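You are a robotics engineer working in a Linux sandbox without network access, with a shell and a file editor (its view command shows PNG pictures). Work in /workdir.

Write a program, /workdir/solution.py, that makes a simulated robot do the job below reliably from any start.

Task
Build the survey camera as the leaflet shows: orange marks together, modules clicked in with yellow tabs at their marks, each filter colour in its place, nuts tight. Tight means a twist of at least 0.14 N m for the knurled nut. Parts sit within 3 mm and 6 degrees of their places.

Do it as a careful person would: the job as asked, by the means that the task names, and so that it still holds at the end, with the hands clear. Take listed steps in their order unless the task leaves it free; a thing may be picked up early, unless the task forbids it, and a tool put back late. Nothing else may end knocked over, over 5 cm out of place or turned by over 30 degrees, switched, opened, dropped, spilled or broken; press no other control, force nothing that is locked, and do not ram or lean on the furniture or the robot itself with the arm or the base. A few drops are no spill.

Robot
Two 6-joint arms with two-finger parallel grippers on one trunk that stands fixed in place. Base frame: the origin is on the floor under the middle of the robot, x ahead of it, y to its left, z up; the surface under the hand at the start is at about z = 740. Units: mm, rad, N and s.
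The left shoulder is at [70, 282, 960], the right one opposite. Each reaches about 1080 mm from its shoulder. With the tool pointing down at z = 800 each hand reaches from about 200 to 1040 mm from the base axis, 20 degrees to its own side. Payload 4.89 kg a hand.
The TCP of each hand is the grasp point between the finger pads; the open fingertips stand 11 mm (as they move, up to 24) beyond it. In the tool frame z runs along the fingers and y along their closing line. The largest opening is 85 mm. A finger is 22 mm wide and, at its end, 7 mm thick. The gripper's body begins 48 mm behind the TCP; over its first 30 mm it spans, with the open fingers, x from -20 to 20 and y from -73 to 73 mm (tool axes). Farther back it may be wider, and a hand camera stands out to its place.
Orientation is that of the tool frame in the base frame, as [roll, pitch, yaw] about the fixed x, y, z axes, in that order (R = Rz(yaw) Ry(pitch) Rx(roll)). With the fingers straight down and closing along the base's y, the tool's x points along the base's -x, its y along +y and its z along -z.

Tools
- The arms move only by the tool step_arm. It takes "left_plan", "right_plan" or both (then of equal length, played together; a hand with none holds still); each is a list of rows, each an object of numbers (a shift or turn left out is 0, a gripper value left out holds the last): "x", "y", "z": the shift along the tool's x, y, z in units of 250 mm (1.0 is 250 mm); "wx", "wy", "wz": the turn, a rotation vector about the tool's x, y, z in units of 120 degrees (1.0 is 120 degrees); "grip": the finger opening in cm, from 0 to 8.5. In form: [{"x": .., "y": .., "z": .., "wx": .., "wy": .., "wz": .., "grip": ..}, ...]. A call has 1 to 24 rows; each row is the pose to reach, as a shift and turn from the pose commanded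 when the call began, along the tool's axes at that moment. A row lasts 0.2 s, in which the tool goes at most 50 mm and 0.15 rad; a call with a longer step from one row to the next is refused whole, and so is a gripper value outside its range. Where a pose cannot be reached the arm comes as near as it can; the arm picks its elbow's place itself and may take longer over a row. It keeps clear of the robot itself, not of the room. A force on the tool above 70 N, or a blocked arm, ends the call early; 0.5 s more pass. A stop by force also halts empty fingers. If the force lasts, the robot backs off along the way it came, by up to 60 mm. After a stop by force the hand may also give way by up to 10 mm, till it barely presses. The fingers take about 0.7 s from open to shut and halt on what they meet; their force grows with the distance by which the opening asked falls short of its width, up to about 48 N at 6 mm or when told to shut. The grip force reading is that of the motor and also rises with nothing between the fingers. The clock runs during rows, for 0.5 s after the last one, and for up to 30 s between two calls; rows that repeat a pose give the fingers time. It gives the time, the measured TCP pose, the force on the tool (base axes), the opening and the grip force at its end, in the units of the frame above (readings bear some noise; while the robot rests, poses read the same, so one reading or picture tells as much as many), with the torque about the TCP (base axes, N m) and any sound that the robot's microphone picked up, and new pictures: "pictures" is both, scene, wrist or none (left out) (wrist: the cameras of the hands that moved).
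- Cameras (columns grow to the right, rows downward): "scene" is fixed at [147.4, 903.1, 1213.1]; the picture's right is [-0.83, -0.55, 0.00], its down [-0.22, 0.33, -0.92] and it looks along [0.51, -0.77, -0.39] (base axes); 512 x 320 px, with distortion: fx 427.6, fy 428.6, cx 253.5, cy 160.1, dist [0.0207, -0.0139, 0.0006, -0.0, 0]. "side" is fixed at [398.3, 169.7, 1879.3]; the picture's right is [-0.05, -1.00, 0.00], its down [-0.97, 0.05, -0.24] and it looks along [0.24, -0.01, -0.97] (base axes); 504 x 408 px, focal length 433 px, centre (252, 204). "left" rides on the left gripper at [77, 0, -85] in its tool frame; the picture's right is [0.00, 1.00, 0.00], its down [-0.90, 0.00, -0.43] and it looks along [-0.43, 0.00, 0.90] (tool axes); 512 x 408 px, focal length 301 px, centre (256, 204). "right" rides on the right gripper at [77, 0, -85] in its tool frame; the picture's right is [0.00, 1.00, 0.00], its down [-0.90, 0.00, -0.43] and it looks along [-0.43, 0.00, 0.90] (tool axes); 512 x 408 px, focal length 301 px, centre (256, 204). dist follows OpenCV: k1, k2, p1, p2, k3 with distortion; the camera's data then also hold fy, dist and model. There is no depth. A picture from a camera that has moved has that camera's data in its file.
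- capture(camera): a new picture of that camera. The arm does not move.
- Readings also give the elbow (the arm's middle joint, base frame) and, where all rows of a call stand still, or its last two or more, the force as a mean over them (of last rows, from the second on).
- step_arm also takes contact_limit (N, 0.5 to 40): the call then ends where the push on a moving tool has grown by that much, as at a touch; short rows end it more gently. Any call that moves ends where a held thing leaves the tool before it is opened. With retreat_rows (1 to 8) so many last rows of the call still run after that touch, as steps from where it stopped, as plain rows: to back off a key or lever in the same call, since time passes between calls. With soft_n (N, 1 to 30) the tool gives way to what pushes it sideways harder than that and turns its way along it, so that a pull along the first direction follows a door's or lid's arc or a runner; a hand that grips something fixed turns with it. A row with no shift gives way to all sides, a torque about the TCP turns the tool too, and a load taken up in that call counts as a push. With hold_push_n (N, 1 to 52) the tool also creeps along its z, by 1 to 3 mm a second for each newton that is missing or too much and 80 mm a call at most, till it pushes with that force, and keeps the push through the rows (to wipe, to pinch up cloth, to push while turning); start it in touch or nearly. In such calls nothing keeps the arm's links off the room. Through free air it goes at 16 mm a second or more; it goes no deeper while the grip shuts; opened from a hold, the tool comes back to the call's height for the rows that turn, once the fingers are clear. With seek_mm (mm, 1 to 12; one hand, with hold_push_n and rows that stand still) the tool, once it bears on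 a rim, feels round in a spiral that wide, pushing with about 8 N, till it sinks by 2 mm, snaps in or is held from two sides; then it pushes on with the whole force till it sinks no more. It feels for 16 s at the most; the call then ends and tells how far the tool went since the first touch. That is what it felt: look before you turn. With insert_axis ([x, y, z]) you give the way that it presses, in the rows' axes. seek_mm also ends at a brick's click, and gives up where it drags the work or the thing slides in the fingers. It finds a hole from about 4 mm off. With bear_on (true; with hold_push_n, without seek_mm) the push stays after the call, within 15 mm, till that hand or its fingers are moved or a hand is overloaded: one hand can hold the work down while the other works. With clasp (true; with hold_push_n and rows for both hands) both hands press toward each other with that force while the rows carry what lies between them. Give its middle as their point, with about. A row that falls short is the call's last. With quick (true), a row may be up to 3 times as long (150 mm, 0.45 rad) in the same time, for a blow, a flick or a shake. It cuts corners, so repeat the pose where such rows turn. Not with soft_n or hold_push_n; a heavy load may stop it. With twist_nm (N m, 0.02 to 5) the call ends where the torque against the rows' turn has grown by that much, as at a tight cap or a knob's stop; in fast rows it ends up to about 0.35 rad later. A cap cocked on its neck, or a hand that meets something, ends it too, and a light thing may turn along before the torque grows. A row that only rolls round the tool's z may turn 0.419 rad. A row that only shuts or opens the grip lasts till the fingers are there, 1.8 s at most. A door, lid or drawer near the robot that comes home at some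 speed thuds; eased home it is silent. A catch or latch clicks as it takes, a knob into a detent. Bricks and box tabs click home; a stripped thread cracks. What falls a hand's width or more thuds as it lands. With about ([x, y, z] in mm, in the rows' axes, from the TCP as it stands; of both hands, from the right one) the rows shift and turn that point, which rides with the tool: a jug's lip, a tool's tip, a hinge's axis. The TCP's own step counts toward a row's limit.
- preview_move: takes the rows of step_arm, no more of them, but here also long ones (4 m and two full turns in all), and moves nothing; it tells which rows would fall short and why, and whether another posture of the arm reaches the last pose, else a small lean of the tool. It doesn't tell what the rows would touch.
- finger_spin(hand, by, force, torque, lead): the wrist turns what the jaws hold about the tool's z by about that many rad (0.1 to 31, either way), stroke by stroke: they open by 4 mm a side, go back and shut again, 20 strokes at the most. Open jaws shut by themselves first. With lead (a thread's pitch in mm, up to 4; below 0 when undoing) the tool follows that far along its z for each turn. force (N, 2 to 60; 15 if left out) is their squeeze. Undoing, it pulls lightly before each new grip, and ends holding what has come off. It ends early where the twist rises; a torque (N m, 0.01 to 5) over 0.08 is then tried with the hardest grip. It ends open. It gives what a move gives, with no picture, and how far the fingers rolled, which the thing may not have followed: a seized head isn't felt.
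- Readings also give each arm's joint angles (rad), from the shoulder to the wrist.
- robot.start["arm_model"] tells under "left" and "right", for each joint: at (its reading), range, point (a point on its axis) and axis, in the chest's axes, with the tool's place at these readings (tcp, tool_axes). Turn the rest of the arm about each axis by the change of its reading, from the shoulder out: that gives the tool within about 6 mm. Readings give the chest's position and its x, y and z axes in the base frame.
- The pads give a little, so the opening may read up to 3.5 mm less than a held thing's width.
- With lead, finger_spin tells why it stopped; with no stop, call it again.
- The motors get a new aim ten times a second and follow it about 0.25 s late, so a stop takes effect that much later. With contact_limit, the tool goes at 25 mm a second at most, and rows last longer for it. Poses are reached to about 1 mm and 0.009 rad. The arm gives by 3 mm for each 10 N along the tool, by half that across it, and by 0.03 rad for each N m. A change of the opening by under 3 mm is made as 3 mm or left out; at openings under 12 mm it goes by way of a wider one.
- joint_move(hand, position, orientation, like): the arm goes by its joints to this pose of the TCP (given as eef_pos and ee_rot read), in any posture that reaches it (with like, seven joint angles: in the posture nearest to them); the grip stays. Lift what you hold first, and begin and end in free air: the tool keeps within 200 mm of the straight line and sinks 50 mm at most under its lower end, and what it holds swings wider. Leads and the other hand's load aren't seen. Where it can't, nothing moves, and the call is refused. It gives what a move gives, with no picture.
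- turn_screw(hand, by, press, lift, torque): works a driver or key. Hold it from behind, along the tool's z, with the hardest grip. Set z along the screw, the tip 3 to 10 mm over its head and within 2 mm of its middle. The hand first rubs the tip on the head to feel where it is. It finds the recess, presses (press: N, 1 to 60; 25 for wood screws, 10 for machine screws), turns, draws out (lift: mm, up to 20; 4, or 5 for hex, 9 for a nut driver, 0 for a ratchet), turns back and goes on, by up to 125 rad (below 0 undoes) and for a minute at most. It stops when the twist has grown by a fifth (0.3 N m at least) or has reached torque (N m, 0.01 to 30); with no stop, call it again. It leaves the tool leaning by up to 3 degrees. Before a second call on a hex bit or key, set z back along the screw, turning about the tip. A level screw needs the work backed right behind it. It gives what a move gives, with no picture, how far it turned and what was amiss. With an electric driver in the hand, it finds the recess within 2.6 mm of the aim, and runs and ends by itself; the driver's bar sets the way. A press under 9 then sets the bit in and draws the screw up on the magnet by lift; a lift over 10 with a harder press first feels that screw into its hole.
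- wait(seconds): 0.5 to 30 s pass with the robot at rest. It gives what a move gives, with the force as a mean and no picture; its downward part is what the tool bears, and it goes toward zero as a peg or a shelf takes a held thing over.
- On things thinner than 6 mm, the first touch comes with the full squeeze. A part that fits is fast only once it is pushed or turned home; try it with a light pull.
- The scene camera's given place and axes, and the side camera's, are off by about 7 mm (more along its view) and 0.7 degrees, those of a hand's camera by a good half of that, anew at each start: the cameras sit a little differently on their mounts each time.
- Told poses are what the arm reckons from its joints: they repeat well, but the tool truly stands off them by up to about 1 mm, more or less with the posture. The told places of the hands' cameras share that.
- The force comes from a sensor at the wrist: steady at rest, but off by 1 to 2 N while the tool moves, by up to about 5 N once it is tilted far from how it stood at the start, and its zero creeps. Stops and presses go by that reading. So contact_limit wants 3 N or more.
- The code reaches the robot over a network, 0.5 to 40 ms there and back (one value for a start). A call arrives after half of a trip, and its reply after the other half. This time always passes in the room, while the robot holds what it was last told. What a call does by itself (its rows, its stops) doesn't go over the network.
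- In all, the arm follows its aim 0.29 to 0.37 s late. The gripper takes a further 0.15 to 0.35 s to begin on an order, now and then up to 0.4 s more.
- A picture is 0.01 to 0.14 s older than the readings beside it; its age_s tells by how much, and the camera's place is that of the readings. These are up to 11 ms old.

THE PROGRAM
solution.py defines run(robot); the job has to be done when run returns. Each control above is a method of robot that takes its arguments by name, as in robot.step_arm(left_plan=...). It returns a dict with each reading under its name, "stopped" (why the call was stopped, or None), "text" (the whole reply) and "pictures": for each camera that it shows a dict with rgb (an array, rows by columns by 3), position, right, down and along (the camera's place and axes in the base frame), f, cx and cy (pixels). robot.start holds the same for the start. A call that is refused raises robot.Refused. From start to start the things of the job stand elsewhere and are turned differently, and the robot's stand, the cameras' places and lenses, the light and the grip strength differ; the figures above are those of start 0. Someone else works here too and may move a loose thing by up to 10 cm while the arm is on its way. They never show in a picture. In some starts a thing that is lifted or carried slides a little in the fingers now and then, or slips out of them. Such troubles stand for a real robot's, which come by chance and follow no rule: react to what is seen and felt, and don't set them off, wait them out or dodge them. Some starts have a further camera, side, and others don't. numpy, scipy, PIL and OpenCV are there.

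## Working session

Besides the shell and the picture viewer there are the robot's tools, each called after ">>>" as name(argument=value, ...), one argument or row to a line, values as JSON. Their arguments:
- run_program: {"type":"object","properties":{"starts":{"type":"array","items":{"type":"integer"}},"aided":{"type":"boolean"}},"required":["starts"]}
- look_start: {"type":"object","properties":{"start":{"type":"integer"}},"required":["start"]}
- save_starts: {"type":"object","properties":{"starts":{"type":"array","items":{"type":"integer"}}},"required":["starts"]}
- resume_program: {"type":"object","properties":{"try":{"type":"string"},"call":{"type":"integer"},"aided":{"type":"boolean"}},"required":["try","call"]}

Start 0 reads:
clock: 0.0
left_eef_pos: [599.0, 323.0, 1054.0]
left_ee_rot: [3.141, 0.002, 3.14]
left_force: [0.0, 0.0, 0.0]
left_moment: [0.0, 0.0, 0.0]
left_finger_gap: 85.2
left_finger_force: 0.1
left_joint angles: [-0.07, 0.113, 0.0, 1.679, 1.794, 1.571, -0.072]
left_elbow: [109.0, 416.0, 1382.0]
right_eef_pos: [552.5, -96.9, 1028.9]
right_ee_rot: [3.138, 0.002, -3.14]
right_force: [0.0, 0.0, 0.0]
right_moment: [0.0, 0.0, 0.0]
right_finger_gap: 85.2
right_finger_force: 0.1
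right_joint angles: [0.349, 0.225, 0.0, 1.613, 1.841, 1.567, 0.347]
right_elbow: [147.0, -380.8, 1373.9]
chest position: [-0.2, -0.0, 959.8]
chest axes: [[1.0, -0.0002, 0.0], [0.0002, 1.0, 0.0], [0.0, 0.0, 1.0]]
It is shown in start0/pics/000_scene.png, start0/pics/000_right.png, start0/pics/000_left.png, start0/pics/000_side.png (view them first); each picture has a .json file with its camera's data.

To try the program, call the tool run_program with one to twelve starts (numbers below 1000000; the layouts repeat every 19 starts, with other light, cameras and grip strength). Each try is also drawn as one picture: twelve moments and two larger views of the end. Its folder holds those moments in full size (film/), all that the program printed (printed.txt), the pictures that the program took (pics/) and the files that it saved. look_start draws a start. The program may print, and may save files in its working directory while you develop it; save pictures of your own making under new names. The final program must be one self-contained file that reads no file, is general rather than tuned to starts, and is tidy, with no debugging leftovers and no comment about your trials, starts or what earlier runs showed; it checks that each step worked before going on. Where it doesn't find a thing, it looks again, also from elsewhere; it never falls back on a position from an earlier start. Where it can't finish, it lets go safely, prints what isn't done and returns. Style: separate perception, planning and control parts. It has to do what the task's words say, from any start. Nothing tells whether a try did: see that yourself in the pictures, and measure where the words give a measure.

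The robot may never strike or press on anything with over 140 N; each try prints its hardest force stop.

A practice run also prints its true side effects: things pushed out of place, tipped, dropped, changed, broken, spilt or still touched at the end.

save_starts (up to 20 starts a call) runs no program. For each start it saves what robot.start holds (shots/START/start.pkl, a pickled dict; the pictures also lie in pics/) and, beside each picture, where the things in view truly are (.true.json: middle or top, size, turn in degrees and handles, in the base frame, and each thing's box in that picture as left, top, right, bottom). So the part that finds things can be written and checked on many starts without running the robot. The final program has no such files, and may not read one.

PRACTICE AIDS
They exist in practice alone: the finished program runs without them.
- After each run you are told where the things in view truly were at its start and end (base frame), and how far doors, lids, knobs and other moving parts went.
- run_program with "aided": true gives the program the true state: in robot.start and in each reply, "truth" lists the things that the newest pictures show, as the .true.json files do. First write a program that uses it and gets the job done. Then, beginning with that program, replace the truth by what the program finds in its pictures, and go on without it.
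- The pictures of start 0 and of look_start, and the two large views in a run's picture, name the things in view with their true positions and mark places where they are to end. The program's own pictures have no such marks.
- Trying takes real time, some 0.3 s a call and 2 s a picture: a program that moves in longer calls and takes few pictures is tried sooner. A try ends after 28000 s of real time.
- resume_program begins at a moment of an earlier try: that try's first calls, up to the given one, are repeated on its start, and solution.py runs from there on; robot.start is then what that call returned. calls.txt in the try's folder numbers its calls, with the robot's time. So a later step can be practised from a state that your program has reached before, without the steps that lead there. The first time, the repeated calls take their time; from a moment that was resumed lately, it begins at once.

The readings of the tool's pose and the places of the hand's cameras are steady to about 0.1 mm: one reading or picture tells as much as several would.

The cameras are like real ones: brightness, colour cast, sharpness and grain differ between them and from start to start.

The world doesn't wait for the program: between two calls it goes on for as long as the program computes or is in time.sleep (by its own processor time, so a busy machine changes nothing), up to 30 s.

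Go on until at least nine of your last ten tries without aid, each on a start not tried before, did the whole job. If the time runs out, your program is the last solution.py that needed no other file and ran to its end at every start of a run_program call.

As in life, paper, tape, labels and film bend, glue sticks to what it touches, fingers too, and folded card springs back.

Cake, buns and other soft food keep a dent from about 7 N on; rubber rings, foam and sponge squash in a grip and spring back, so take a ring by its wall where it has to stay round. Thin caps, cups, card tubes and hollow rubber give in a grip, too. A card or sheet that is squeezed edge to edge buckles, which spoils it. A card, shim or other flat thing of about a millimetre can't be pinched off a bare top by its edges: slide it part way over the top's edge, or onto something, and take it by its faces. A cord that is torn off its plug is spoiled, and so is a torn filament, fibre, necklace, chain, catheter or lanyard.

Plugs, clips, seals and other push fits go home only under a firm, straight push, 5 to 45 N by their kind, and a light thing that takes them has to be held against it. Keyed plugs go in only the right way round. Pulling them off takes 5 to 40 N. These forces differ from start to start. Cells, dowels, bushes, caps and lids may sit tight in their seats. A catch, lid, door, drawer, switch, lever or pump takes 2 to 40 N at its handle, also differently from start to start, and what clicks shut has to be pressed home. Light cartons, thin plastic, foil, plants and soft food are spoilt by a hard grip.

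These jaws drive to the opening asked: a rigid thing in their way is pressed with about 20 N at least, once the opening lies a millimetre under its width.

```bash
cd /workdir; ls -laR . | head -50; cat start0/pics/*.json; nproc; free -g
```

```text
.:
total 16
drwxr-xr-x  4 agent agent 4096 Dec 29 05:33 .
drwxr-xr-x 22 root  root  4096 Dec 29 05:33 ..
drwxr-xr-x  2 agent agent 4096 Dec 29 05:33 pics
drwxr-xr-x  3 agent agent 4096 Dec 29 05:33 start0

./pics:
total 8
drwxr-xr-x 2 agent agent 4096 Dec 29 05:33 .
drwxr-xr-x 4 agent agent 4096 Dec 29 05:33 ..

./start0:
total 12
drwxr-xr-x 3 agent agent 4096 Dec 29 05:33 .
drwxr-xr-x 4 agent agent 4096 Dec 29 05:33 ..
drwxr-xr-x 2 agent agent 4096 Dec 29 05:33 pics

./start0/pics:
total 1116
drwxr-xr-x 2 agent agent   4096 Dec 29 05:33 .
drwxr-xr-x 3 agent agent   4096 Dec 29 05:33 ..
-rw-r--r-- 1 agent agent    194 Jan  1  1970 000_left.json
-rw-r--r-- 1 agent agent 279848 Jan  1  1970 000_left.png
-rw-r--r-- 1 agent agent    194 Jan  1  1970 000_right.json
-rw-r--r-- 1 agent agent 329546 Jan  1  1970 000_right.png
-rw-r--r-- 1 agent agent    272 Jan  1  1970 000_scene.json
-rw-r--r-- 1 agent agent 229149 Jan  1  1970 000_scene.png
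-rw-r--r-- 1 agent agent    194 Jan  1  1970 000_side.json
-rw-r--r-- 1 agent agent 271532 Jan  1  1970 000_side.png
{"position": [522.1, 324.0, 1138.6], "right": [0.002, 1.0, -0.0008], "down": [0.9025, -0.0015, 0.4307], "along": [0.4307, -0.0016, -0.9025], "f": 301.0, "cx": 256.0, "cy": 204.0, "age_s": 0.033}{"position": [475.5, -97.6, 1113.7], "right": [-0.0016, 1.0, 0.0037], "down": [0.9026, -0.0002, 0.4305], "along": [0.4305, 0.0041, -0.9026], "f": 301.0, "cx": 256.0, "cy": 204.0, "age_s": 0.037}{"position": [147.4, 903.1, 1213.1], "right": [-0.8342, -0.5515, 0.0], "down": [-0.2174, 0.3289, -0.919], "along": [0.5068, -0.7666, -0.3943], "f": 427.6, "cx": 253.5, "cy": 160.1, "fy": 428.6, "dist": [0.0207, -0.0139, 0.0006, -0.0, 0], "model": "radial", "age_s": 0.026}{"position": [398.3, 169.7, 1879.3], "right": [-0.051, -0.9987, 0.0], "down": [-0.9704, 0.0496, -0.2363], "along": [0.236, -0.0121, -0.9717], "f": 433.4, "cx": 252.0, "cy": 204.0, "age_s": 0.03}2
               total        used        free      shared  buff/cache   available
Mem:               3           0           3           0           0           3
Swap:              0           0           0
```

View /workdir/start0/pics/000_scene.png

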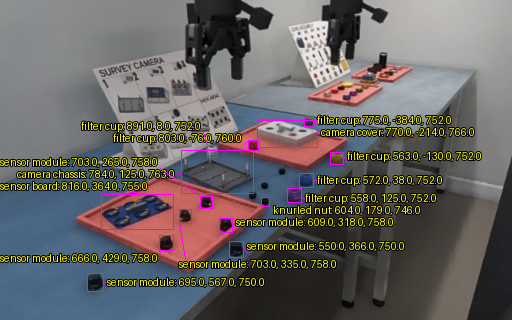

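View /workdir/start0/pics/000_right.png

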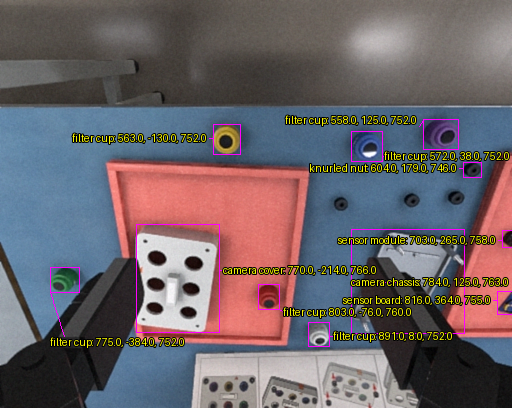

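View /workdir/start0/pics/000_left.png

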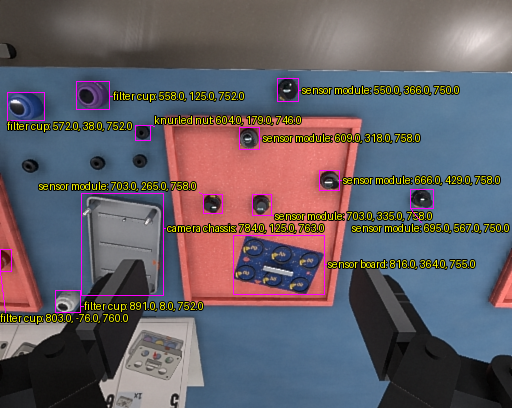

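View /workdir/start0/pics/000_side.png

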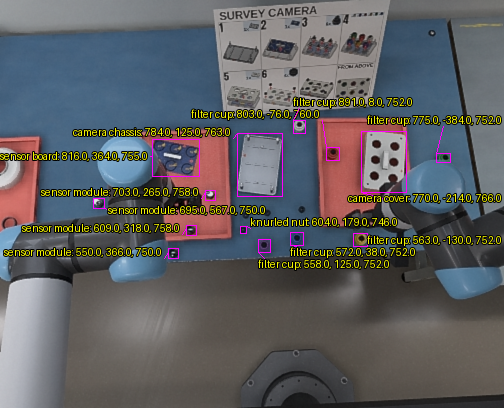

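>>> save_starts(
  starts=[0,1,2,3,4,5,6,7,8,9,10,11,12,13,14,15,16,17,18],
)

```text
shots/0: start.pkl, pics/000_scene.true.json, pics/000_right.true.json, pics/000_left.true.json, pics/000_side.true.json
shots/1: start.pkl, pics/000_scene.true.json, pics/000_right.true.json, pics/000_left.true.json, pics/000_side.true.json
shots/2: start.pkl, pics/000_scene.true.json, pics/000_right.true.json, pics/000_left.true.json, pics/000_side.true.json
shots/3: start.pkl, pics/000_scene.true.json, pics/000_right.true.json, pics/000_left.true.json, pics/000_side.true.json
shots/4: start.pkl, pics/000_scene.true.json, pics/000_right.true.json, pics/000_left.true.json, pics/000_side.true.json
shots/5: start.pkl, pics/000_scene.true.json, pics/000_right.true.json, pics/000_left.true.json, pics/000_side.true.json
shots/6: start.pkl, pics/000_scene.true.json, pics/000_right.true.json, pics/000_left.true.json, pics/000_side.true.json
shots/7: start.pkl, pics/000_scene.true.json, pics/000_right.true.json, pics/000_left.true.json, pics/000_side.true.json
shots/8: start.pkl, pics/000_scene.true.json, pics/000_right.true.json, pics/000_left.true.json, pics/000_side.true.json
shots/9: start.pkl, pics/000_scene.true.json, pics/000_right.true.json, pics/000_left.true.json, pics/000_side.true.json
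shots/10: start.pkl, pics/000_scene.true.json, pics/000_right.true.json, pics/000_left.true.json, pics/000_side.true.json
shots/11: start.pkl, pics/000_scene.true.json, pics/000_right.true.json, pics/000_left.true.json, pics/000_side.true.json
shots/12: start.pkl, pics/000_scene.true.json, pics/000_right.true.json, pics/000_left.true.json, pics/000_side.true.json
shots/13: start.pkl, pics/000_scene.true.json, pics/000_right.true.json, pics/000_left.true.json, pics/000_side.true.json
shots/14: start.pkl, pics/000_scene.true.json, pics/000_right.true.json, pics/000_left.true.json, pics/000_side.true.json
shots/15: start.pkl, pics/000_scene.true.json, pics/000_right.true.json, pics/000_left.true.json, pics/000_side.true.json
shots/16: start.pkl, pics/000_scene.true.json, pics/000_right.true.json, pics/000_left.true.json, pics/000_side.true.json
shots/17: start.pkl, pics/000_scene.true.json, pics/000_right.true.json, pics/000_left.true.json, pics/000_side.true.json
shots/18: start.pkl, pics/000_scene.true.json, pics/000_right.true.json, pics/000_left.true.json, pics/000_side.true.json
```

```bash
cd /workdir; ls shots/0 shots/0/pics; cat shots/0/pics/000_side.true.json; echo; python3 -c "
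import pickle
d=pickle.load(open('shots/0/start.pkl','rb'))
for k,v in d.items():
    if k=='pictures':
        for c,p in v.items(): print(c,{kk:(vv.shape if kk=='rgb' else vv) for kk,vv in p.items()})
    else: print(k,repr(v))
"; python3 -c "import sys,numpy,scipy,cv2,PIL;print(sys.version,numpy.__version__,scipy.__version__,cv2.__version__,PIL.__version__)"; pip list 2>/dev/null
```

```text
shots/0:
pics
start.pkl

shots/0/pics:
000_left.json
000_left.png
000_left.true.json
000_right.json
000_right.png
000_right.true.json
000_scene.json
000_scene.png
000_scene.true.json
000_side.json
000_side.png
000_side.true.json
{"time_s": 0.0, "things": [{"name": "camera chassis", "centre": [784.0, 125.0, 763.0], "size": [166.0, 106.0, 46.0], "yaw": 170.0, "tilt": 0, "foot_top_z": [740.0, 786.0], "box": [237, 133, 282, 196]}, {"name": "sensor board", "centre": [816.0, 364.0, 755.0], "size": [128.0, 86.0, 14.0], "yaw": 75.0, "tilt": 0, "foot_top_z": [748.0, 762.0], "box": [152, 139, 199, 176]}, {"name": "filter cup", "centre": [572.0, 38.0, 752.0], "size": [32.0, 32.0, 24.0], "yaw": -8.0, "tilt": 0, "foot_top_z": [740.0, 764.0], "box": [290, 232, 303, 245]}, {"name": "filter cup", "centre": [775.0, -384.0, 752.0], "size": [32.0, 32.0, 24.0], "yaw": 143.0, "tilt": 0, "foot_top_z": [740.0, 764.0], "box": [436, 153, 450, 162]}, {"name": "filter cup", "centre": [563.0, -130.0, 752.0], "size": [32.0, 32.0, 24.0], "yaw": 75.0, "tilt": 0, "foot_top_z": [740.0, 764.0], "box": [353, 233, 367, 246]}, {"name": "filter cup", "centre": [803.0, -76.0, 760.0], "size": [32.0, 32.0, 24.0], "yaw": 170.0, "tilt": 0, "foot_top_z": [748.0, 772.0], "box": [326, 147, 339, 160]}, {"name": "filter cup", "centre": [558.0, 125.0, 752.0], "size": [32.0, 32.0, 24.0], "yaw": -120.0, "tilt": 0, "foot_top_z": [740.0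, 764.0], "box": [258, 239, 270, 252]}, {"name": "filter cup", "centre": [891.0, 8.0, 752.0], "size": [32.0, 32.0, 24.0], "yaw": -91.0, "tilt": 0, "foot_top_z": [740.0, 764.0], "box": [293, 120, 305, 133]}, {"name": "camera cover", "centre": [770.0, -214.0, 766.0], "size": [166.0, 106.0, 37.0], "yaw": -10.0, "tilt": 0, "foot_top_z": [748.0, 785.0], "box": [361, 131, 406, 192]}, {"name": "sensor module", "centre": [666.0, 429.0, 758.0], "size": [25.0, 25.0, 20.0], "yaw": 168.0, "tilt": 0, "foot_top_z": [748.0, 768.0]}, {"name": "sensor module", "centre": [703.0, 335.0, 758.0], "size": [25.0, 25.0, 20.0], "yaw": -105.0, "tilt": 0, "foot_top_z": [748.0, 768.0]}, {"name": "sensor module", "centre": [703.0, 265.0, 758.0], "size": [25.0, 25.0, 20.0], "yaw": -30.0, "tilt": 0, "foot_top_z": [748.0, 768.0], "box": [205, 190, 215, 200]}, {"name": "sensor module", "centre": [695.0, 567.0, 750.0], "size": [25.0, 25.0, 20.0], "yaw": 143.0, "tilt": 0, "foot_top_z": [740.0, 760.0], "box": [93, 198, 104, 208]}, {"name": "sensor module", "centre": [550.0, 366.0, 750.0], "size": [25.0, 25.0, 20.0], "yaw": 128.0, "tilt": 0, "foot_top_z": [740.0, 760.0], "box": [168, 248, 178, 258]}, {"name": "sensor module", "centre": [609.0, 318.0, 758.0], "size": [25.0, 25.0, 20.0], "yaw": 118.0, "tilt": 0, "foot_top_z": [748.0, 768.0], "box": [186, 225, 196, 235]}, {"name": "knurled nut", "centre": [604.0, 179.0, 746.0], "size": [17.0, 17.0, 12.0], "yaw": 145.0, "tilt": 0, "foot_top_z": [740.0, 752.0], "box": [240, 226, 246, 233]}]}
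stopped None
text 'clock: 0.0\nleft_eef_pos: [599.0, 323.0, 1054.0]\nleft_ee_rot: [3.141, 0.002, 3.14]\nleft_force: [0.0, 0.0, 0.0]\nleft_moment: [0.0, 0.0, 0.0]\nleft_finger_gap: 85.2\nleft_finger_force: 0.1\nleft_joint angles: [-0.07, 0.113, 0.0, 1.679, 1.794, 1.571, -0.072]\nleft_elbow: [109.0, 416.0, 1382.0]\nright_eef_pos: [552.5, -96.9, 1028.9]\nright_ee_rot: [3.138, 0.002, -3.14]\nright_force: [0.0, 0.0, 0.0]\nright_moment: [0.0, 0.0, 0.0]\nright_finger_gap: 85.2\nright_finger_force: 0.1\nright_joint angles: [0.349, 0.225, 0.0, 1.613, 1.841, 1.567, 0.347]\nright_elbow: [147.0, -380.8, 1373.9]\nchest position: [-0.2, -0.0, 959.8]\nchest axes: [[1.0, -0.0002, 0.0], [0.0002, 1.0, 0.0], [0.0, 0.0, 1.0]]'
clock 0.0
left_eef_pos [599.0, 323.0, 1054.0]
left_ee_rot [3.141, 0.002, 3.14]
left_force [0.0, 0.0, 0.0]
left_moment [0.0, 0.0, 0.0]
left_finger_gap 85.2
left_finger_force 0.1
left_joint angles [-0.07, 0.113, 0.0, 1.679, 1.794, 1.571, -0.072]
left_elbow [109.0, 416.0, 1382.0]
right_eef_pos [552.5, -96.9, 1028.9]
right_ee_rot [3.138, 0.002, -3.14]
right_force [0.0, 0.0, 0.0]
right_moment [0.0, 0.0, 0.0]
right_finger_gap 85.2
right_finger_force 0.1
right_joint angles [0.349, 0.225, 0.0, 1.613, 1.841, 1.567, 0.347]
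right_elbow [147.0, -380.8, 1373.9]
chest position [-0.2, -0.0, 959.8]
chest axes [[1.0, -0.0002, 0.0], [0.0002, 1.0, 0.0], [0.0, 0.0, 1.0]]
scene {'position': array([ 147.4,  903.1, 1213.1]), 'right': array([-0.8342, -0.5515,  0.    ]), 'down': array([-0.2174,  0.3289, -0.919 ]), 'along': array([ 0.5068, -0.7666, -0.3943]), 'f': 427.6, 'cx': 253.5, 'cy': 160.1, 'fy': 428.6, 'dist': array([ 0.0207, -0.0139,  0.0006, -0.    ,  0.    ]), 'model': 'radial', 'age_s': 0.026, 'rgb': (320, 512, 3)}
right {'position': array([ 475.5,  -97.6, 1113.7]), 'right': array([-0.0016,  1.    ,  0.0037]), 'down': array([ 9.026e-01, -2.000e-04,  4.305e-01]), 'along': array([ 0.4305,  0.0041, -0.9026]), 'f': 301.0, 'cx': 256.0, 'cy': 204.0, 'age_s': 0.037, 'rgb': (408, 512, 3)}
left {'position': array([ 522.1,  324. , 1138.6]), 'right': array([ 2.e-03,  1.e+00, -8.e-04]), 'down': array([ 0.9025, -0.0015,  0.4307]), 'along': array([ 0.4307, -0.0016, -0.9025]), 'f': 301.0, 'cx': 256.0, 'cy': 204.0, 'age_s': 0.033, 'rgb': (408, 512, 3)}
side {'position': array([ 398.3,  169.7, 1879.3]), 'right': array([-0.051 , -0.9987,  0.    ]), 'down': array([-0.9704,  0.0496, -0.2363]), 'along': array([ 0.236 , -0.0121, -0.9717]), 'f': 433.4, 'cx': 252.0, 'cy': 204.0, 'age_s': 0.03, 'rgb': (408, 504, 3)}
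arm_model {'left': {'at': [-0.06999, 0.11397, 0.0, 1.67918, 1.79455, 1.5701, -0.07156], 'range': [[-2.96706, 2.96706], [-1.65806, 1.95477], [0.0, 0.0], [0.03491, 2.86234], [-1.15192, 4.76475], [-2.96706, 2.96706], [-3.05433, 3.05433]], 'point': [[60.0, 420.0, 0.0], [69.7, 282.3, 0.0], [69.7, 282.3, 0.0], [108.7, 416.4, 422.2], [490.1, 443.2, 335.8], [499.0, 316.5, 335.8], [598.9, 323.4, 235.9]], 'axis': [[0.0, 0.0, -1.0], [-0.07, 0.9975, 0.0], [0.0, 0.0, 0.0], [-0.07, 0.9975, 0.0], [0.07, -0.9975, 0.0], [0.9975, 0.07, 0.0012], [-0.0013, 0.0006, 1.0]], 'slides': [False, False, False, False, False, False, False], 'tcp': [599.1, 323.3, 93.8], 'tool_axes': [[-1.0, 0.0015, -0.0013], [0.0015, 1.0, -0.0006], [0.0013, -0.0006, -1.0]]}, 'right': {'at': [0.34976, 0.22532, 0.0, 1.61303, 1.84097, 1.56765, 0.34767], 'range': [[-2.96706, 2.96706], [-1.65806, 1.95477], [0.0, 0.0], [0.03491, 2.86234], [-1.15192, 4.76475], [-2.96706, 2.96706], [-3.05433, 3.05433]], 'point': [[60.0, -420.0, 0.0], [12.7, -290.4, 0.0], [12.7, -290.4, 0.0], [146.8, -380.9, 414.2], [502.0, -251.3, 310.6], [458.5, -132.0, 310.6], [552.5, -97.3, 210.8]], 'axis': [[0.0, 0.0, 1.0], [-0.3427, 0.9394, 0.0], [0.0, 0.0, 0.0], [-0.3427, 0.9394, 0.0], [0.3427, -0.9394, 0.0], [-0.9394, -0.3427, -0.0025], [0.0013, 0.0038, -1.0]], 'slides': [False, False, False, False, False, False, False], 'tcp': [552.7, -96.8, 68.8], 'tool_axes': [[-1.0, -0.0021, -0.0013], [-0.0021, 1.0, 0.0038], [0.0013, 0.0038, -1.0]]}}
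3.13.15 (main, Aug  5 2026, 12:25:43) [GCC 15.3.0] 2.3.5 1.16.1 4.12.0 12.3.0
```

```bash
cd /workdir; mkdir -p dev v; cat > dev/mont.py <<'E'
import sys,cv2,numpy as np
def mont(files,out,cols=3,scale=1.0,labels=None):
    ims=[cv2.imread(f) if isinstance(f,str) else f for f in files]
    ims=[cv2.resize(i,None,fx=scale,fy=scale,interpolation=cv2.INTER_CUBIC if scale>1 else cv2.INTER_AREA) for i in ims]
    h=max(i.shape[0] for i in ims);w=max(i.shape[1] for i in ims)
    rows=(len(ims)+cols-1)//cols
    M=np.zeros((rows*h,cols*w,3),np.uint8)
    for k,i in enumerate(ims):
        r,c=divmod(k,cols);M[r*h:r*h+i.shape[0],c*w:c*w+i.shape[1]]=i
        if labels: cv2.putText(M,str(labels[k]),(c*w+3,r*h+14),0,0.5,(0,255,255),1)
    cv2.imwrite(out,M)
if __name__=='__main__':
    import os
    fs=sys.argv[4:]
    mont(fs,sys.argv[1],int(sys.argv[2]),float(sys.argv[3]),[f[-28:] for f in fs])
E
python3 dev/mont.py v/a.png 3 1 $(for i in 0 1 2 3 4 5 6 7 8; do echo shots/$i/pics/000_side.png; done)
python3 dev/mont.py v/b.png 3 1 $(for i in 9 10 11 12 13 14 15 16 17 18; do echo shots/$i/pics/000_side.png; done)
python3 - <<'E'
import json,glob
for s in range(19):
    T={}
    for f in glob.glob(f'shots/{s}/pics/*.true.json'):
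        for t in json.load(open(f))['things']:
            T[(t['name'],tuple(t['centre']))]=t
    print(s)
    from collections import defaultdict
    D=defaultdict(list)
    for k,t in T.items(): D[k[0]].append((*[int(x) for x in t['centre']],int(t['yaw'])))
    for n in sorted(D): print('   ',n,D[n])
E
```

```text
0
    camera chassis [(784, 125, 763, 170)]
    camera cover [(770, -214, 766, -10)]
    filter cup [(572, 38, 752, -8), (775, -384, 752, 143), (563, -130, 752, 75), (803, -76, 760, 170), (558, 125, 752, -120), (891, 8, 752, -91)]
    knurled nut [(604, 179, 746, 145)]
    sensor board [(816, 364, 755, 75)]
    sensor module [(666, 429, 758, 168), (703, 335, 758, -105), (703, 265, 758, -30), (695, 567, 750, 143), (550, 366, 750, 128), (609, 318, 758, 118)]
1
    camera chassis [(715, -116, 763, 80)]
    camera cover [(756, -375, 766, -88)]
    filter cup [(512, -335, 752, -11), (818, -123, 752, -74), (639, -460, 760, 43), (641, -580, 752, -121), (794, -537, 752, -158), (623, -355, 760, -10)]
    knurled nut [(599, -42, 746, -35)]
    sensor board [(763, 135, 755, -94)]
    sensor module [(621, 305, 750, 76), (653, 135, 758, -105), (746, 39, 758, -104), (578, 185, 758, 23), (607, 136, 758, -113), (589, 34, 758, -179)]
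2
    camera chassis [(917, -22, 763, 88)]
    camera cover [(906, -275, 766, -88)]
    filter cup [(730, -17, 752, -59), (815, -332, 760, -68), (776, -431, 752, -34), (814, -260, 760, 71), (822, -15, 752, -97), (665, -254, 752, 50)]
    knurled nut [(645, 94, 746, -117)]
    sensor board [(916, 228, 755, -93)]
    sensor module [(830, 316, 758, -25), (838, 232, 758, 19), (870, 131, 758, -14), (662, 266, 750, 69), (672, 179, 750, 81), (782, 151, 758, 31)]
3
    camera chassis [(818, 17, 763, -90)]
    camera cover [(856, -225, 766, -88)]
    filter cup [(609, -376, 752, -122), (787, -395, 752, 138), (731, -241, 760, 74), (921, -8, 752, 130), (599, -110, 752, -139), (620, -34, 752, 31)]
    knurled nut [(716, -6, 746, -81)]
    sensor board [(841, 326, 755, -165)]
    sensor module [(736, 332, 758, -117), (743, 236, 758, 170), (733, 104, 750, -95), (667, 357, 758, 8), (660, 316, 758, -91), (617, 183, 750, -44)]
4
    camera chassis [(932, 6, 763, 28)]
    camera cover [(933, -243, 766, -92)]
    filter cup [(760, -139, 760, -80), (665, -124, 752, 151), (660, -237, 752, -71), (662, -373, 752, -43), (841, -164, 760, -33), (703, -53, 752, 179)]
    knurled nut [(901, 131, 746, 105)]
    sensor board [(929, 274, 755, -105)]
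    sensor module [(857, 411, 758, -156), (847, 331, 758, -150), (816, 250, 758, -38), (665, 437, 750, 135), (697, 373, 750, -32), (728, 253, 758, 147)]
5
    camera chassis [(896, -81, 763, -168)]
    camera cover [(938, -352, 766, -86)]
    filter cup [(673, -288, 752, -134), (757, -265, 760, 111), (666, -215, 752, -44), (855, -591, 752, 54), (802, -533, 752, -83), (833, -392, 760, -128)]
    knurled nut [(721, -71, 746, -113)]
    sensor board [(913, 135, 755, -94)]
    sensor module [(836, 222, 758, -69), (827, 162, 758, 16), (800, 40, 758, -51), (815, 331, 750, -173), (750, 195, 758, -21), (647, 36, 750, 104)]
6
    camera chassis [(811, 8, 763, 175)]
    camera cover [(806, -225, 766, -88)]
    filter cup [(552, -274, 752, -45), (637, -302, 760, 79), (665, -130, 760, -146), (751, -447, 752, 132), (568, -30, 752, -50), (641, -52, 752, -62)]
    knurled nut [(633, 140, 746, -85)]
    sensor board [(813, 246, 755, -180)]
    sensor module [(708, 386, 758, -38), (699, 299, 758, -106), (705, 199, 758, -119), (618, 385, 758, -114), (604, 265, 758, -97), (739, 127, 750, 114)]
7
    camera chassis [(877, -41, 763, 180)]
    camera cover [(856, -275, 766, -88)]
    filter cup [(580, -205, 752, 64), (810, -443, 752, 19), (763, -367, 760, -169), (686, -443, 752, 40), (720, 2, 752, 55), (702, -296, 760, 98)]
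    knurled nut [(665, 29, 746, 131)]
    sensor board [(883, 274, 755, -94)]
    sensor module [(803, 369, 758, 39), (804, 321, 758, -79), (806, 204, 758, -60), (751, 366, 758, -35), (714, 268, 758, -174), (797, 98, 750, 129)]
8
    camera chassis [(953, -49, 763, 97)]
    camera cover [(906, -325, 766, -88)]
    filter cup [(767, -178, 752, -174), (834, -518, 752, -65), (854, -131, 752, 97), (749, -331, 760, 153), (777, -95, 752, 15), (666, -248, 752, 177)]
    knurled nut [(705, -3, 746, -102)]
    sensor board [(913, 185, 755, -94)]
    sensor module [(746, 283, 758, -19), (788, 206, 758, 64), (820, 84, 758, 59), (706, 380, 750, 25), (647, 162, 750, 33), (709, 92, 758, -14)]
9
    camera chassis [(900, -70, 763, -2)]
    camera cover [(906, -325, 766, -88)]
    filter cup [(665, -211, 752, -35), (747, -398, 760, -143), (653, -281, 752, 12), (769, -517, 752, 135), (737, -329, 760, -124), (651, -397, 752, 139)]
    knurled nut [(731, -81, 746, -97)]
    sensor board [(913, 185, 755, -94)]
    sensor module [(879, 351, 750, -152), (788, 171, 758, 173), (822, 111, 758, -120), (644, 256, 750, -174), (748, 235, 758, -122), (723, 84, 758, -70)]
10
    camera chassis [(759, 93, 763, -80)]
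    camera cover [(670, -207, 766, 15)]
    filter cup [(642, 127, 752, 53), (502, -182, 752, 142), (650, -1, 752, -45), (571, -89, 760, 119), (572, 19, 752, -51), (604, -356, 752, 34)]
    knurled nut [(605, 205, 746, -53)]
    sensor board [(773, 373, 755, -95)]
    sensor module [(625, 444, 758, 92), (670, 391, 758, 171), (679, 347, 758, -4), (582, 461, 758, 8), (574, 369, 758, -34), (567, 311, 758, 16)]
11
    camera chassis [(774, 27, 763, -31)]
    camera cover [(821, -212, 766, -87)]
    filter cup [(727, -155, 760, -73), (646, -370, 752, 82), (552, -280, 752, 158), (556, -209, 752, -4), (649, -226, 760, -165), (700, -279, 760, 104)]
    knurled nut [(618, 109, 746, -95)]
    sensor board [(825, 280, 755, -91)]
    sensor module [(718, 368, 758, -64), (695, 298, 758, 52), (739, 205, 758, 9), (690, 448, 750, 158), (564, 273, 750, -73), (626, 170, 758, 150)]
12
    camera chassis [(763, -55, 763, 142)]
    camera cover [(797, -351, 766, -86)]
    filter cup [(531, -116, 752, -66), (858, -183, 752, 174), (491, -55, 752, 31), (510, -216, 752, 124), (628, -99, 752, 87), (679, -303, 760, -94)]
    knurled nut [(640, -41, 746, -83)]
    sensor board [(806, 178, 755, -87)]
    sensor module [(688, 260, 758, -73), (667, 201, 758, 148), (661, 149, 758, 179), (598, 289, 758, 168), (615, 214, 758, -6), (570, 47, 750, 26)]
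13
    camera chassis [(895, -30, 763, -38)]
    camera cover [(906, -275, 766, -88)]
    filter cup [(791, -288, 760, 101), (805, -223, 760, -43), (680, -86, 752, -71), (797, -356, 760, -2), (651, -270, 752, 59), (915, -437, 752, 166)]
    knurled nut [(761, 46, 746, -49)]
    sensor board [(913, 194, 755, -171)]
    sensor module [(774, 320, 758, 7), (776, 247, 758, -125), (803, 165, 758, -30), (752, 400, 750, 161), (664, 264, 750, -114), (649, 191, 750, -166)]
14
    camera chassis [(938, 61, 763, -175)]
    camera cover [(910, -194, 766, 13)]
    filter cup [(705, -190, 752, -107), (705, -286, 752, 7), (741, 42, 752, 0), (817, -314, 760, 12), (921, -407, 752, 21), (722, -401, 752, -61)]
    knurled nut [(700, 92, 746, 102)]
    sensor board [(966, 251, 755, 68)]
    sensor module [(864, 444, 750, -146), (837, 293, 758, 80), (823, 212, 758, 1), (788, 453, 750, 62), (695, 300, 750, 97), (760, 120, 750, 59)]
15
    camera chassis [(724, -37, 763, -90)]
    camera cover [(756, -275, 766, -88)]
    filter cup [(514, -266, 752, 133), (632, -101, 752, -72), (825, 2, 752, -116), (613, -466, 752, 116), (584, -313, 760, 102), (641, -206, 760, 95)]
    knurled nut [(611, 50, 746, -140)]
    sensor board [(745, 219, 755, -92)]
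    sensor module [(637, 385, 750, 145), (656, 218, 758, -55), (699, 117, 758, 128), (536, 305, 758, 1), (637, 265, 758, -96), (554, 147, 758, 78)]
16
    camera chassis [(858, -77, 763, 110)]
    camera cover [(856, -325, 766, -88)]
    filter cup [(601, -434, 752, -114), (728, -480, 752, 171), (677, -252, 760, -126), (730, -402, 760, 10), (720, -309, 760, 113), (736, -28, 752, -27)]
    knurled nut [(594, -108, 746, -6)]
    sensor board [(861, 142, 755, -99)]
    sensor module [(753, 255, 758, -70), (753, 185, 758, -105), (677, -26, 750, -80), (660, 351, 750, 152), (614, 197, 750, -132), (598, 43, 750, 6)]
17
    camera chassis [(801, -29, 763, -1)]
    camera cover [(871, -303, 766, -87)]
    filter cup [(938, -123, 752, 113), (631, -316, 752, 106), (831, -142, 752, 5), (607, -221, 752, -62), (698, -330, 760, -91), (768, -505, 752, -42)]
    knurled nut [(634, -93, 746, -104)]
    sensor board [(910, 141, 755, 88)]
    sensor module [(788, 383, 750, -128), (794, 206, 758, 164), (783, 158, 758, 68), (764, 252, 758, 147), (603, 202, 750, 144), (583, 43, 750, 91)]
18
    camera chassis [(861, 87, 763, 144)]
    camera cover [(856, -175, 766, -88)]
    filter cup [(613, -64, 752, 84), (611, -172, 752, 7), (722, 115, 752, -58), (727, -248, 760, 134), (680, 12, 752, 142), (842, -355, 752, -80)]
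    knurled nut [(660, 148, 746, 169)]
    sensor board [(880, 332, 755, -92)]
    sensor module [(737, 532, 750, -130), (795, 331, 758, 40), (795, 233, 758, 69), (685, 375, 758, 117), (600, 303, 750, -142), (704, 257, 758, -48)]
```

View /workdir/v/a.png

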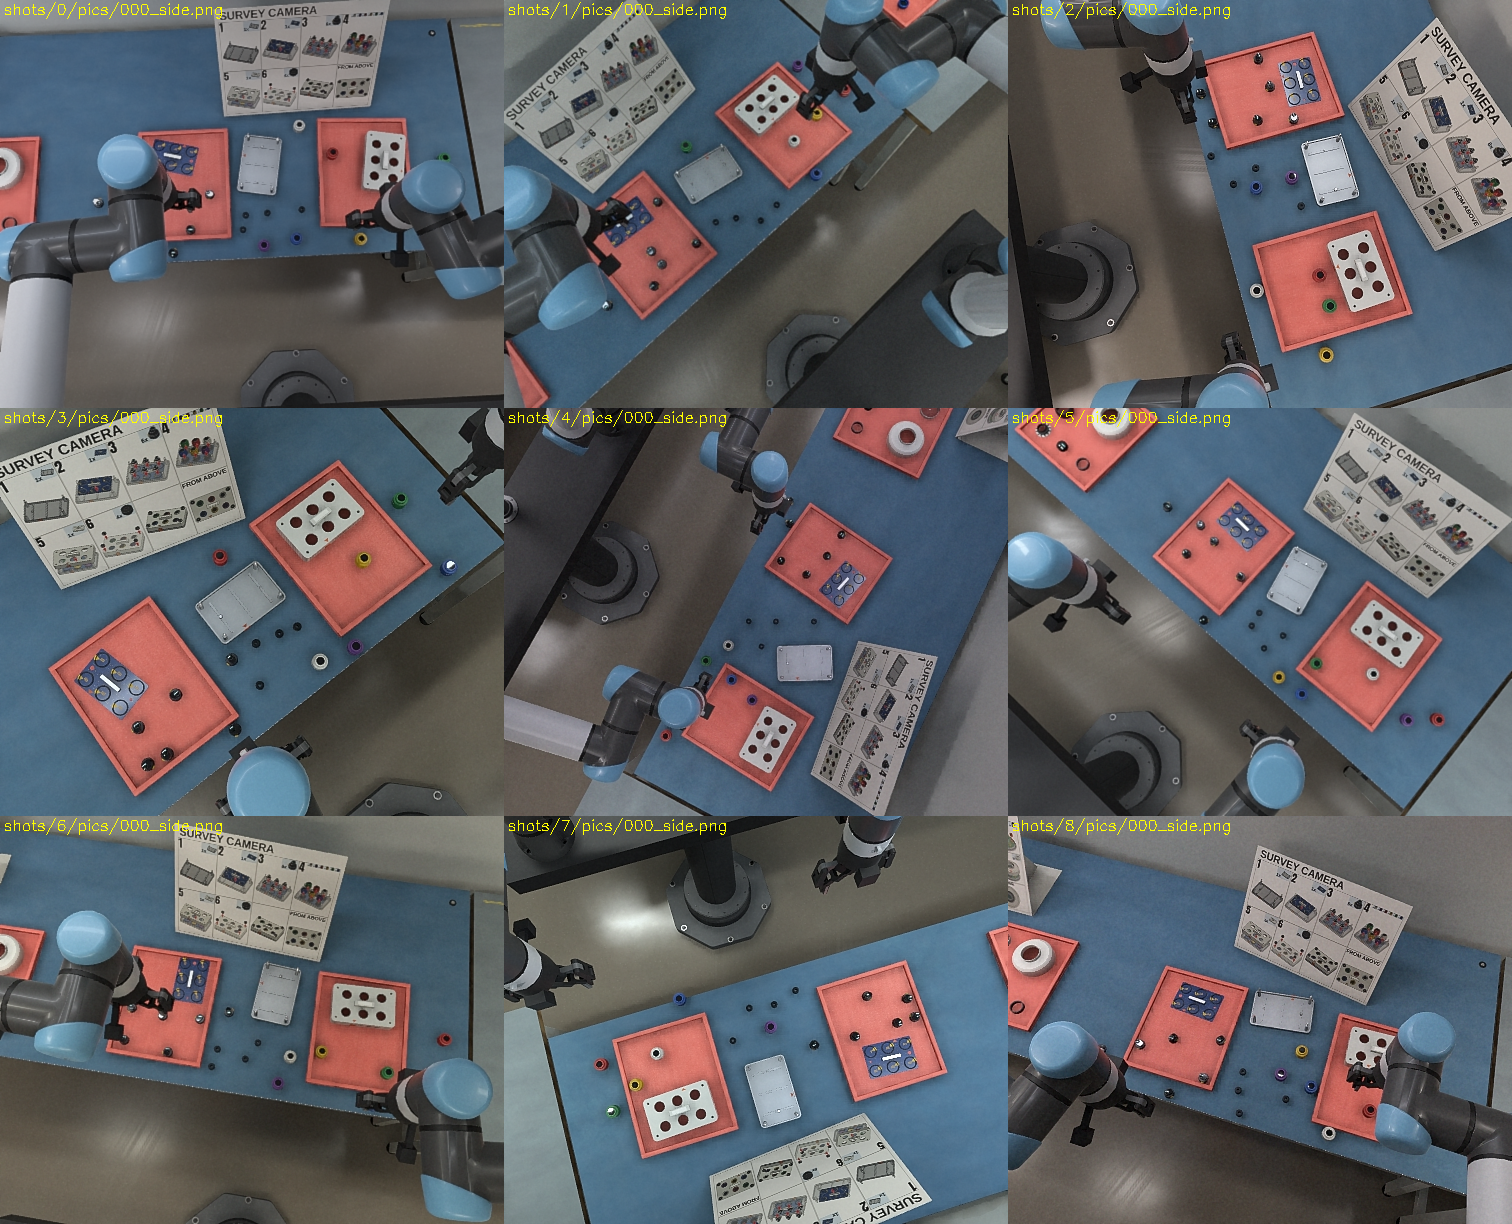

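```bash
cd /workdir; python3 dev/mont.py v/c.png 4 0.9 $(for i in $(seq 0 18); do echo shots/$i/pics/000_scene.png; done)
python3 - <<'E'
import pickle
for s in range(19):
    d=pickle.load(open(f'shots/{s}/start.pkl','rb'))
    print(s,d['left_eef_pos'],d['left_ee_rot'],d['right_eef_pos'],d['right_ee_rot'],d['chest position'],d['chest axes'][0],[(c,p['f'],p['rgb'].shape[:2]) for c,p in d['pictures'].items()])
E
```

```text
0 [599.0, 323.0, 1054.0] [3.141, 0.002, 3.14] [552.5, -96.9, 1028.9] [3.138, 0.002, -3.14] [-0.2, -0.0, 959.8] [1.0, -0.0002, 0.0] [('scene', 427.6, (320, 512)), ('right', 301.0, (408, 512)), ('left', 301.0, (408, 512)), ('side', 433.4, (408, 504))]
1 [642.2, 156.4, 1065.8] [-3.142, 0.0, 3.141] [570.6, -352.7, 1052.1] [-3.142, 0.0, -3.141] [-0.0, 0.0, 960.0] [1.0, -0.0002, 0.0] [('scene', 427.6, (320, 512)), ('right', 301.0, (408, 512)), ('left', 301.0, (408, 512)), ('side', 398.0, (408, 504))]
2 [630.2, 136.0, 991.9] [3.142, 0.002, -3.141] [603.5, -392.8, 1013.2] [-3.14, 0.0, 3.141] [-0.1, -0.1, 959.9] [1.0, -0.0002, 0.0] [('scene', 427.6, (320, 512)), ('right', 301.0, (408, 512)), ('left', 301.0, (408, 512)), ('side', 446.7, (408, 504))]
3 [529.3, 184.7, 1047.3] [-3.141, 0.0, -3.141] [681.7, -339.2, 1070.9] [-3.141, -0.002, -3.142] [-0.1, 0.1, 960.0] [1.0, -0.0002, 0.0] [('scene', 427.6, (320, 512)), ('right', 301.0, (408, 512)), ('left', 301.0, (408, 512)), ('side', 551.1, (408, 504))]
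4 [648.5, 299.4, 976.0] [3.141, 0.0, 3.141] [709.7, -212.9, 983.4] [3.14, 0.0, -3.142] [-0.1, -0.0, 960.2] [1.0, -0.0002, 0.0] [('scene', 424.6, (320, 512)), ('right', 301.0, (408, 512)), ('left', 301.0, (408, 512)), ('side', 482.5, (408, 504))]
5 [539.9, 150.9, 1035.5] [3.141, 0.0, -3.142] [541.7, -288.8, 1002.2] [3.138, -0.003, -3.14] [-0.1, -0.0, 959.9] [1.0, 0.0, 0.0] [('scene', 419.4, (320, 512)), ('right', 301.0, (408, 512)), ('left', 301.0, (408, 512)), ('side', 425.6, (408, 504))]
6 [626.7, 268.3, 1055.3] [3.142, 0.0, -3.141] [508.8, -234.8, 1029.9] [-3.142, 0.0, -3.141] [-0.0, -0.2, 959.8] [1.0, -0.0002, 0.0] [('scene', 403.7, (320, 512)), ('right', 301.0, (408, 512)), ('left', 301.0, (408, 512)), ('side', 431.2, (408, 504))]
7 [520.2, 208.6, 1056.6] [3.142, 0.0, -3.142] [575.2, -366.3, 1072.2] [-3.138, 0.001, 3.141] [0.1, -0.0, 959.9] [1.0, -0.0002, 0.0] [('scene', 427.6, (320, 512)), ('right', 301.0, (408, 512)), ('left', 301.0, (408, 512)), ('side', 416.5, (408, 504))]
8 [537.2, 159.2, 1044.0] [3.14, 0.002, 3.141] [719.9, -305.1, 997.6] [3.142, 0.002, 3.141] [0.0, -0.0, 960.1] [1.0, -0.0002, 0.0] [('scene', 415.5, (320, 512)), ('right', 301.0, (408, 512)), ('left', 301.0, (408, 512)), ('side', 457.5, (408, 504))]
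9 [547.6, 119.4, 1078.0] [-3.141, 0.0, 3.141] [557.7, -269.6, 1051.0] [3.142, 0.0, 3.142] [0.1, -0.1, 960.0] [1.0, -0.0002, 0.0] [('scene', 391.4, (320, 512)), ('right', 301.0, (408, 512)), ('left', 301.0, (408, 512)), ('side', 454.4, (408, 504))]
10 [539.8, 315.8, 987.7] [3.141, 0.0, 3.139] [541.4, -145.1, 1067.8] [3.141, 0.0, 3.14] [0.0, -0.0, 959.9] [1.0, -0.0002, 0.0] [('scene', 403.7, (320, 512)), ('right', 301.0, (408, 512)), ('left', 301.0, (408, 512)), ('side', 560.5, (408, 504))]
11 [599.0, 206.3, 1075.6] [-3.14, 0.0, -3.141] [704.7, -351.2, 995.7] [-3.14, 0.002, 3.142] [-0.1, 0.0, 960.0] [1.0, -0.0002, 0.0] [('scene', 427.6, (320, 512)), ('right', 301.0, (408, 512)), ('left', 301.0, (408, 512)), ('side', 560.5, (408, 504))]
12 [543.3, 137.3, 996.6] [3.141, 0.0, -3.141] [615.5, -378.3, 1067.7] [-3.14, 0.0, 3.142] [-0.1, -0.1, 960.0] [1.0, -0.0002, 0.0] [('scene', 427.6, (320, 512)), ('right', 301.0, (408, 512)), ('left', 301.0, (408, 512)), ('side', 427.9, (408, 504))]
13 [575.5, 212.1, 1017.9] [3.142, 0.002, 3.141] [562.9, -191.3, 996.5] [-3.141, 0.0, 3.142] [0.0, -0.1, 960.0] [1.0, -0.0002, 0.0] [('scene', 427.6, (320, 512)), ('right', 301.0, (408, 512)), ('left', 301.0, (408, 512)), ('side', 448.1, (408, 504))]
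14 [634.4, 340.6, 1035.9] [-3.14, 0.002, 3.142] [636.1, -239.7, 1003.7] [3.141, 0.0, 3.142] [0.1, 0.1, 960.1] [1.0, -0.0002, 0.0] [('scene', 391.0, (320, 512)), ('right', 301.0, (408, 512)), ('left', 301.0, (408, 512)), ('side', 413.6, (408, 504))]
15 [669.1, 234.1, 1042.3] [-3.141, 0.0, 3.142] [658.2, -274.6, 1023.3] [-3.141, 0.0, 3.142] [-0.1, 0.0, 960.0] [1.0, -0.0002, 0.0] [('scene', 386.2, (320, 512)), ('right', 301.0, (408, 512)), ('left', 301.0, (408, 512)), ('side', 462.0, (408, 504))]
16 [630.8, 266.3, 1056.9] [-3.141, 0.0, 3.141] [500.1, -318.8, 1045.1] [-3.142, 0.002, 3.142] [0.0, -0.2, 960.0] [1.0, 0.0, 0.0] [('scene', 427.6, (320, 512)), ('right', 301.0, (408, 512)), ('left', 301.0, (408, 512)), ('side', 426.4, (408, 504))]
17 [547.7, 246.7, 1049.7] [3.142, 0.0, 3.141] [525.3, -195.5, 1072.7] [3.141, 0.0, -3.141] [-0.1, 0.1, 960.1] [1.0, 0.0, 0.0] [('scene', 427.6, (320, 512)), ('right', 301.0, (408, 512)), ('left', 301.0, (408, 512)), ('side', 488.9, (408, 504))]
18 [562.0, 357.6, 1084.2] [3.141, 0.0, 3.142] [544.8, -135.3, 1013.4] [3.142, 0.002, 3.14] [0.0, 0.1, 960.0] [1.0, -0.0002, 0.0] [('scene', 427.6, (320, 512)), ('right', 301.0, (408, 512)), ('left', 301.0, (408, 512)), ('side', 473.1, (408, 504))]
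```

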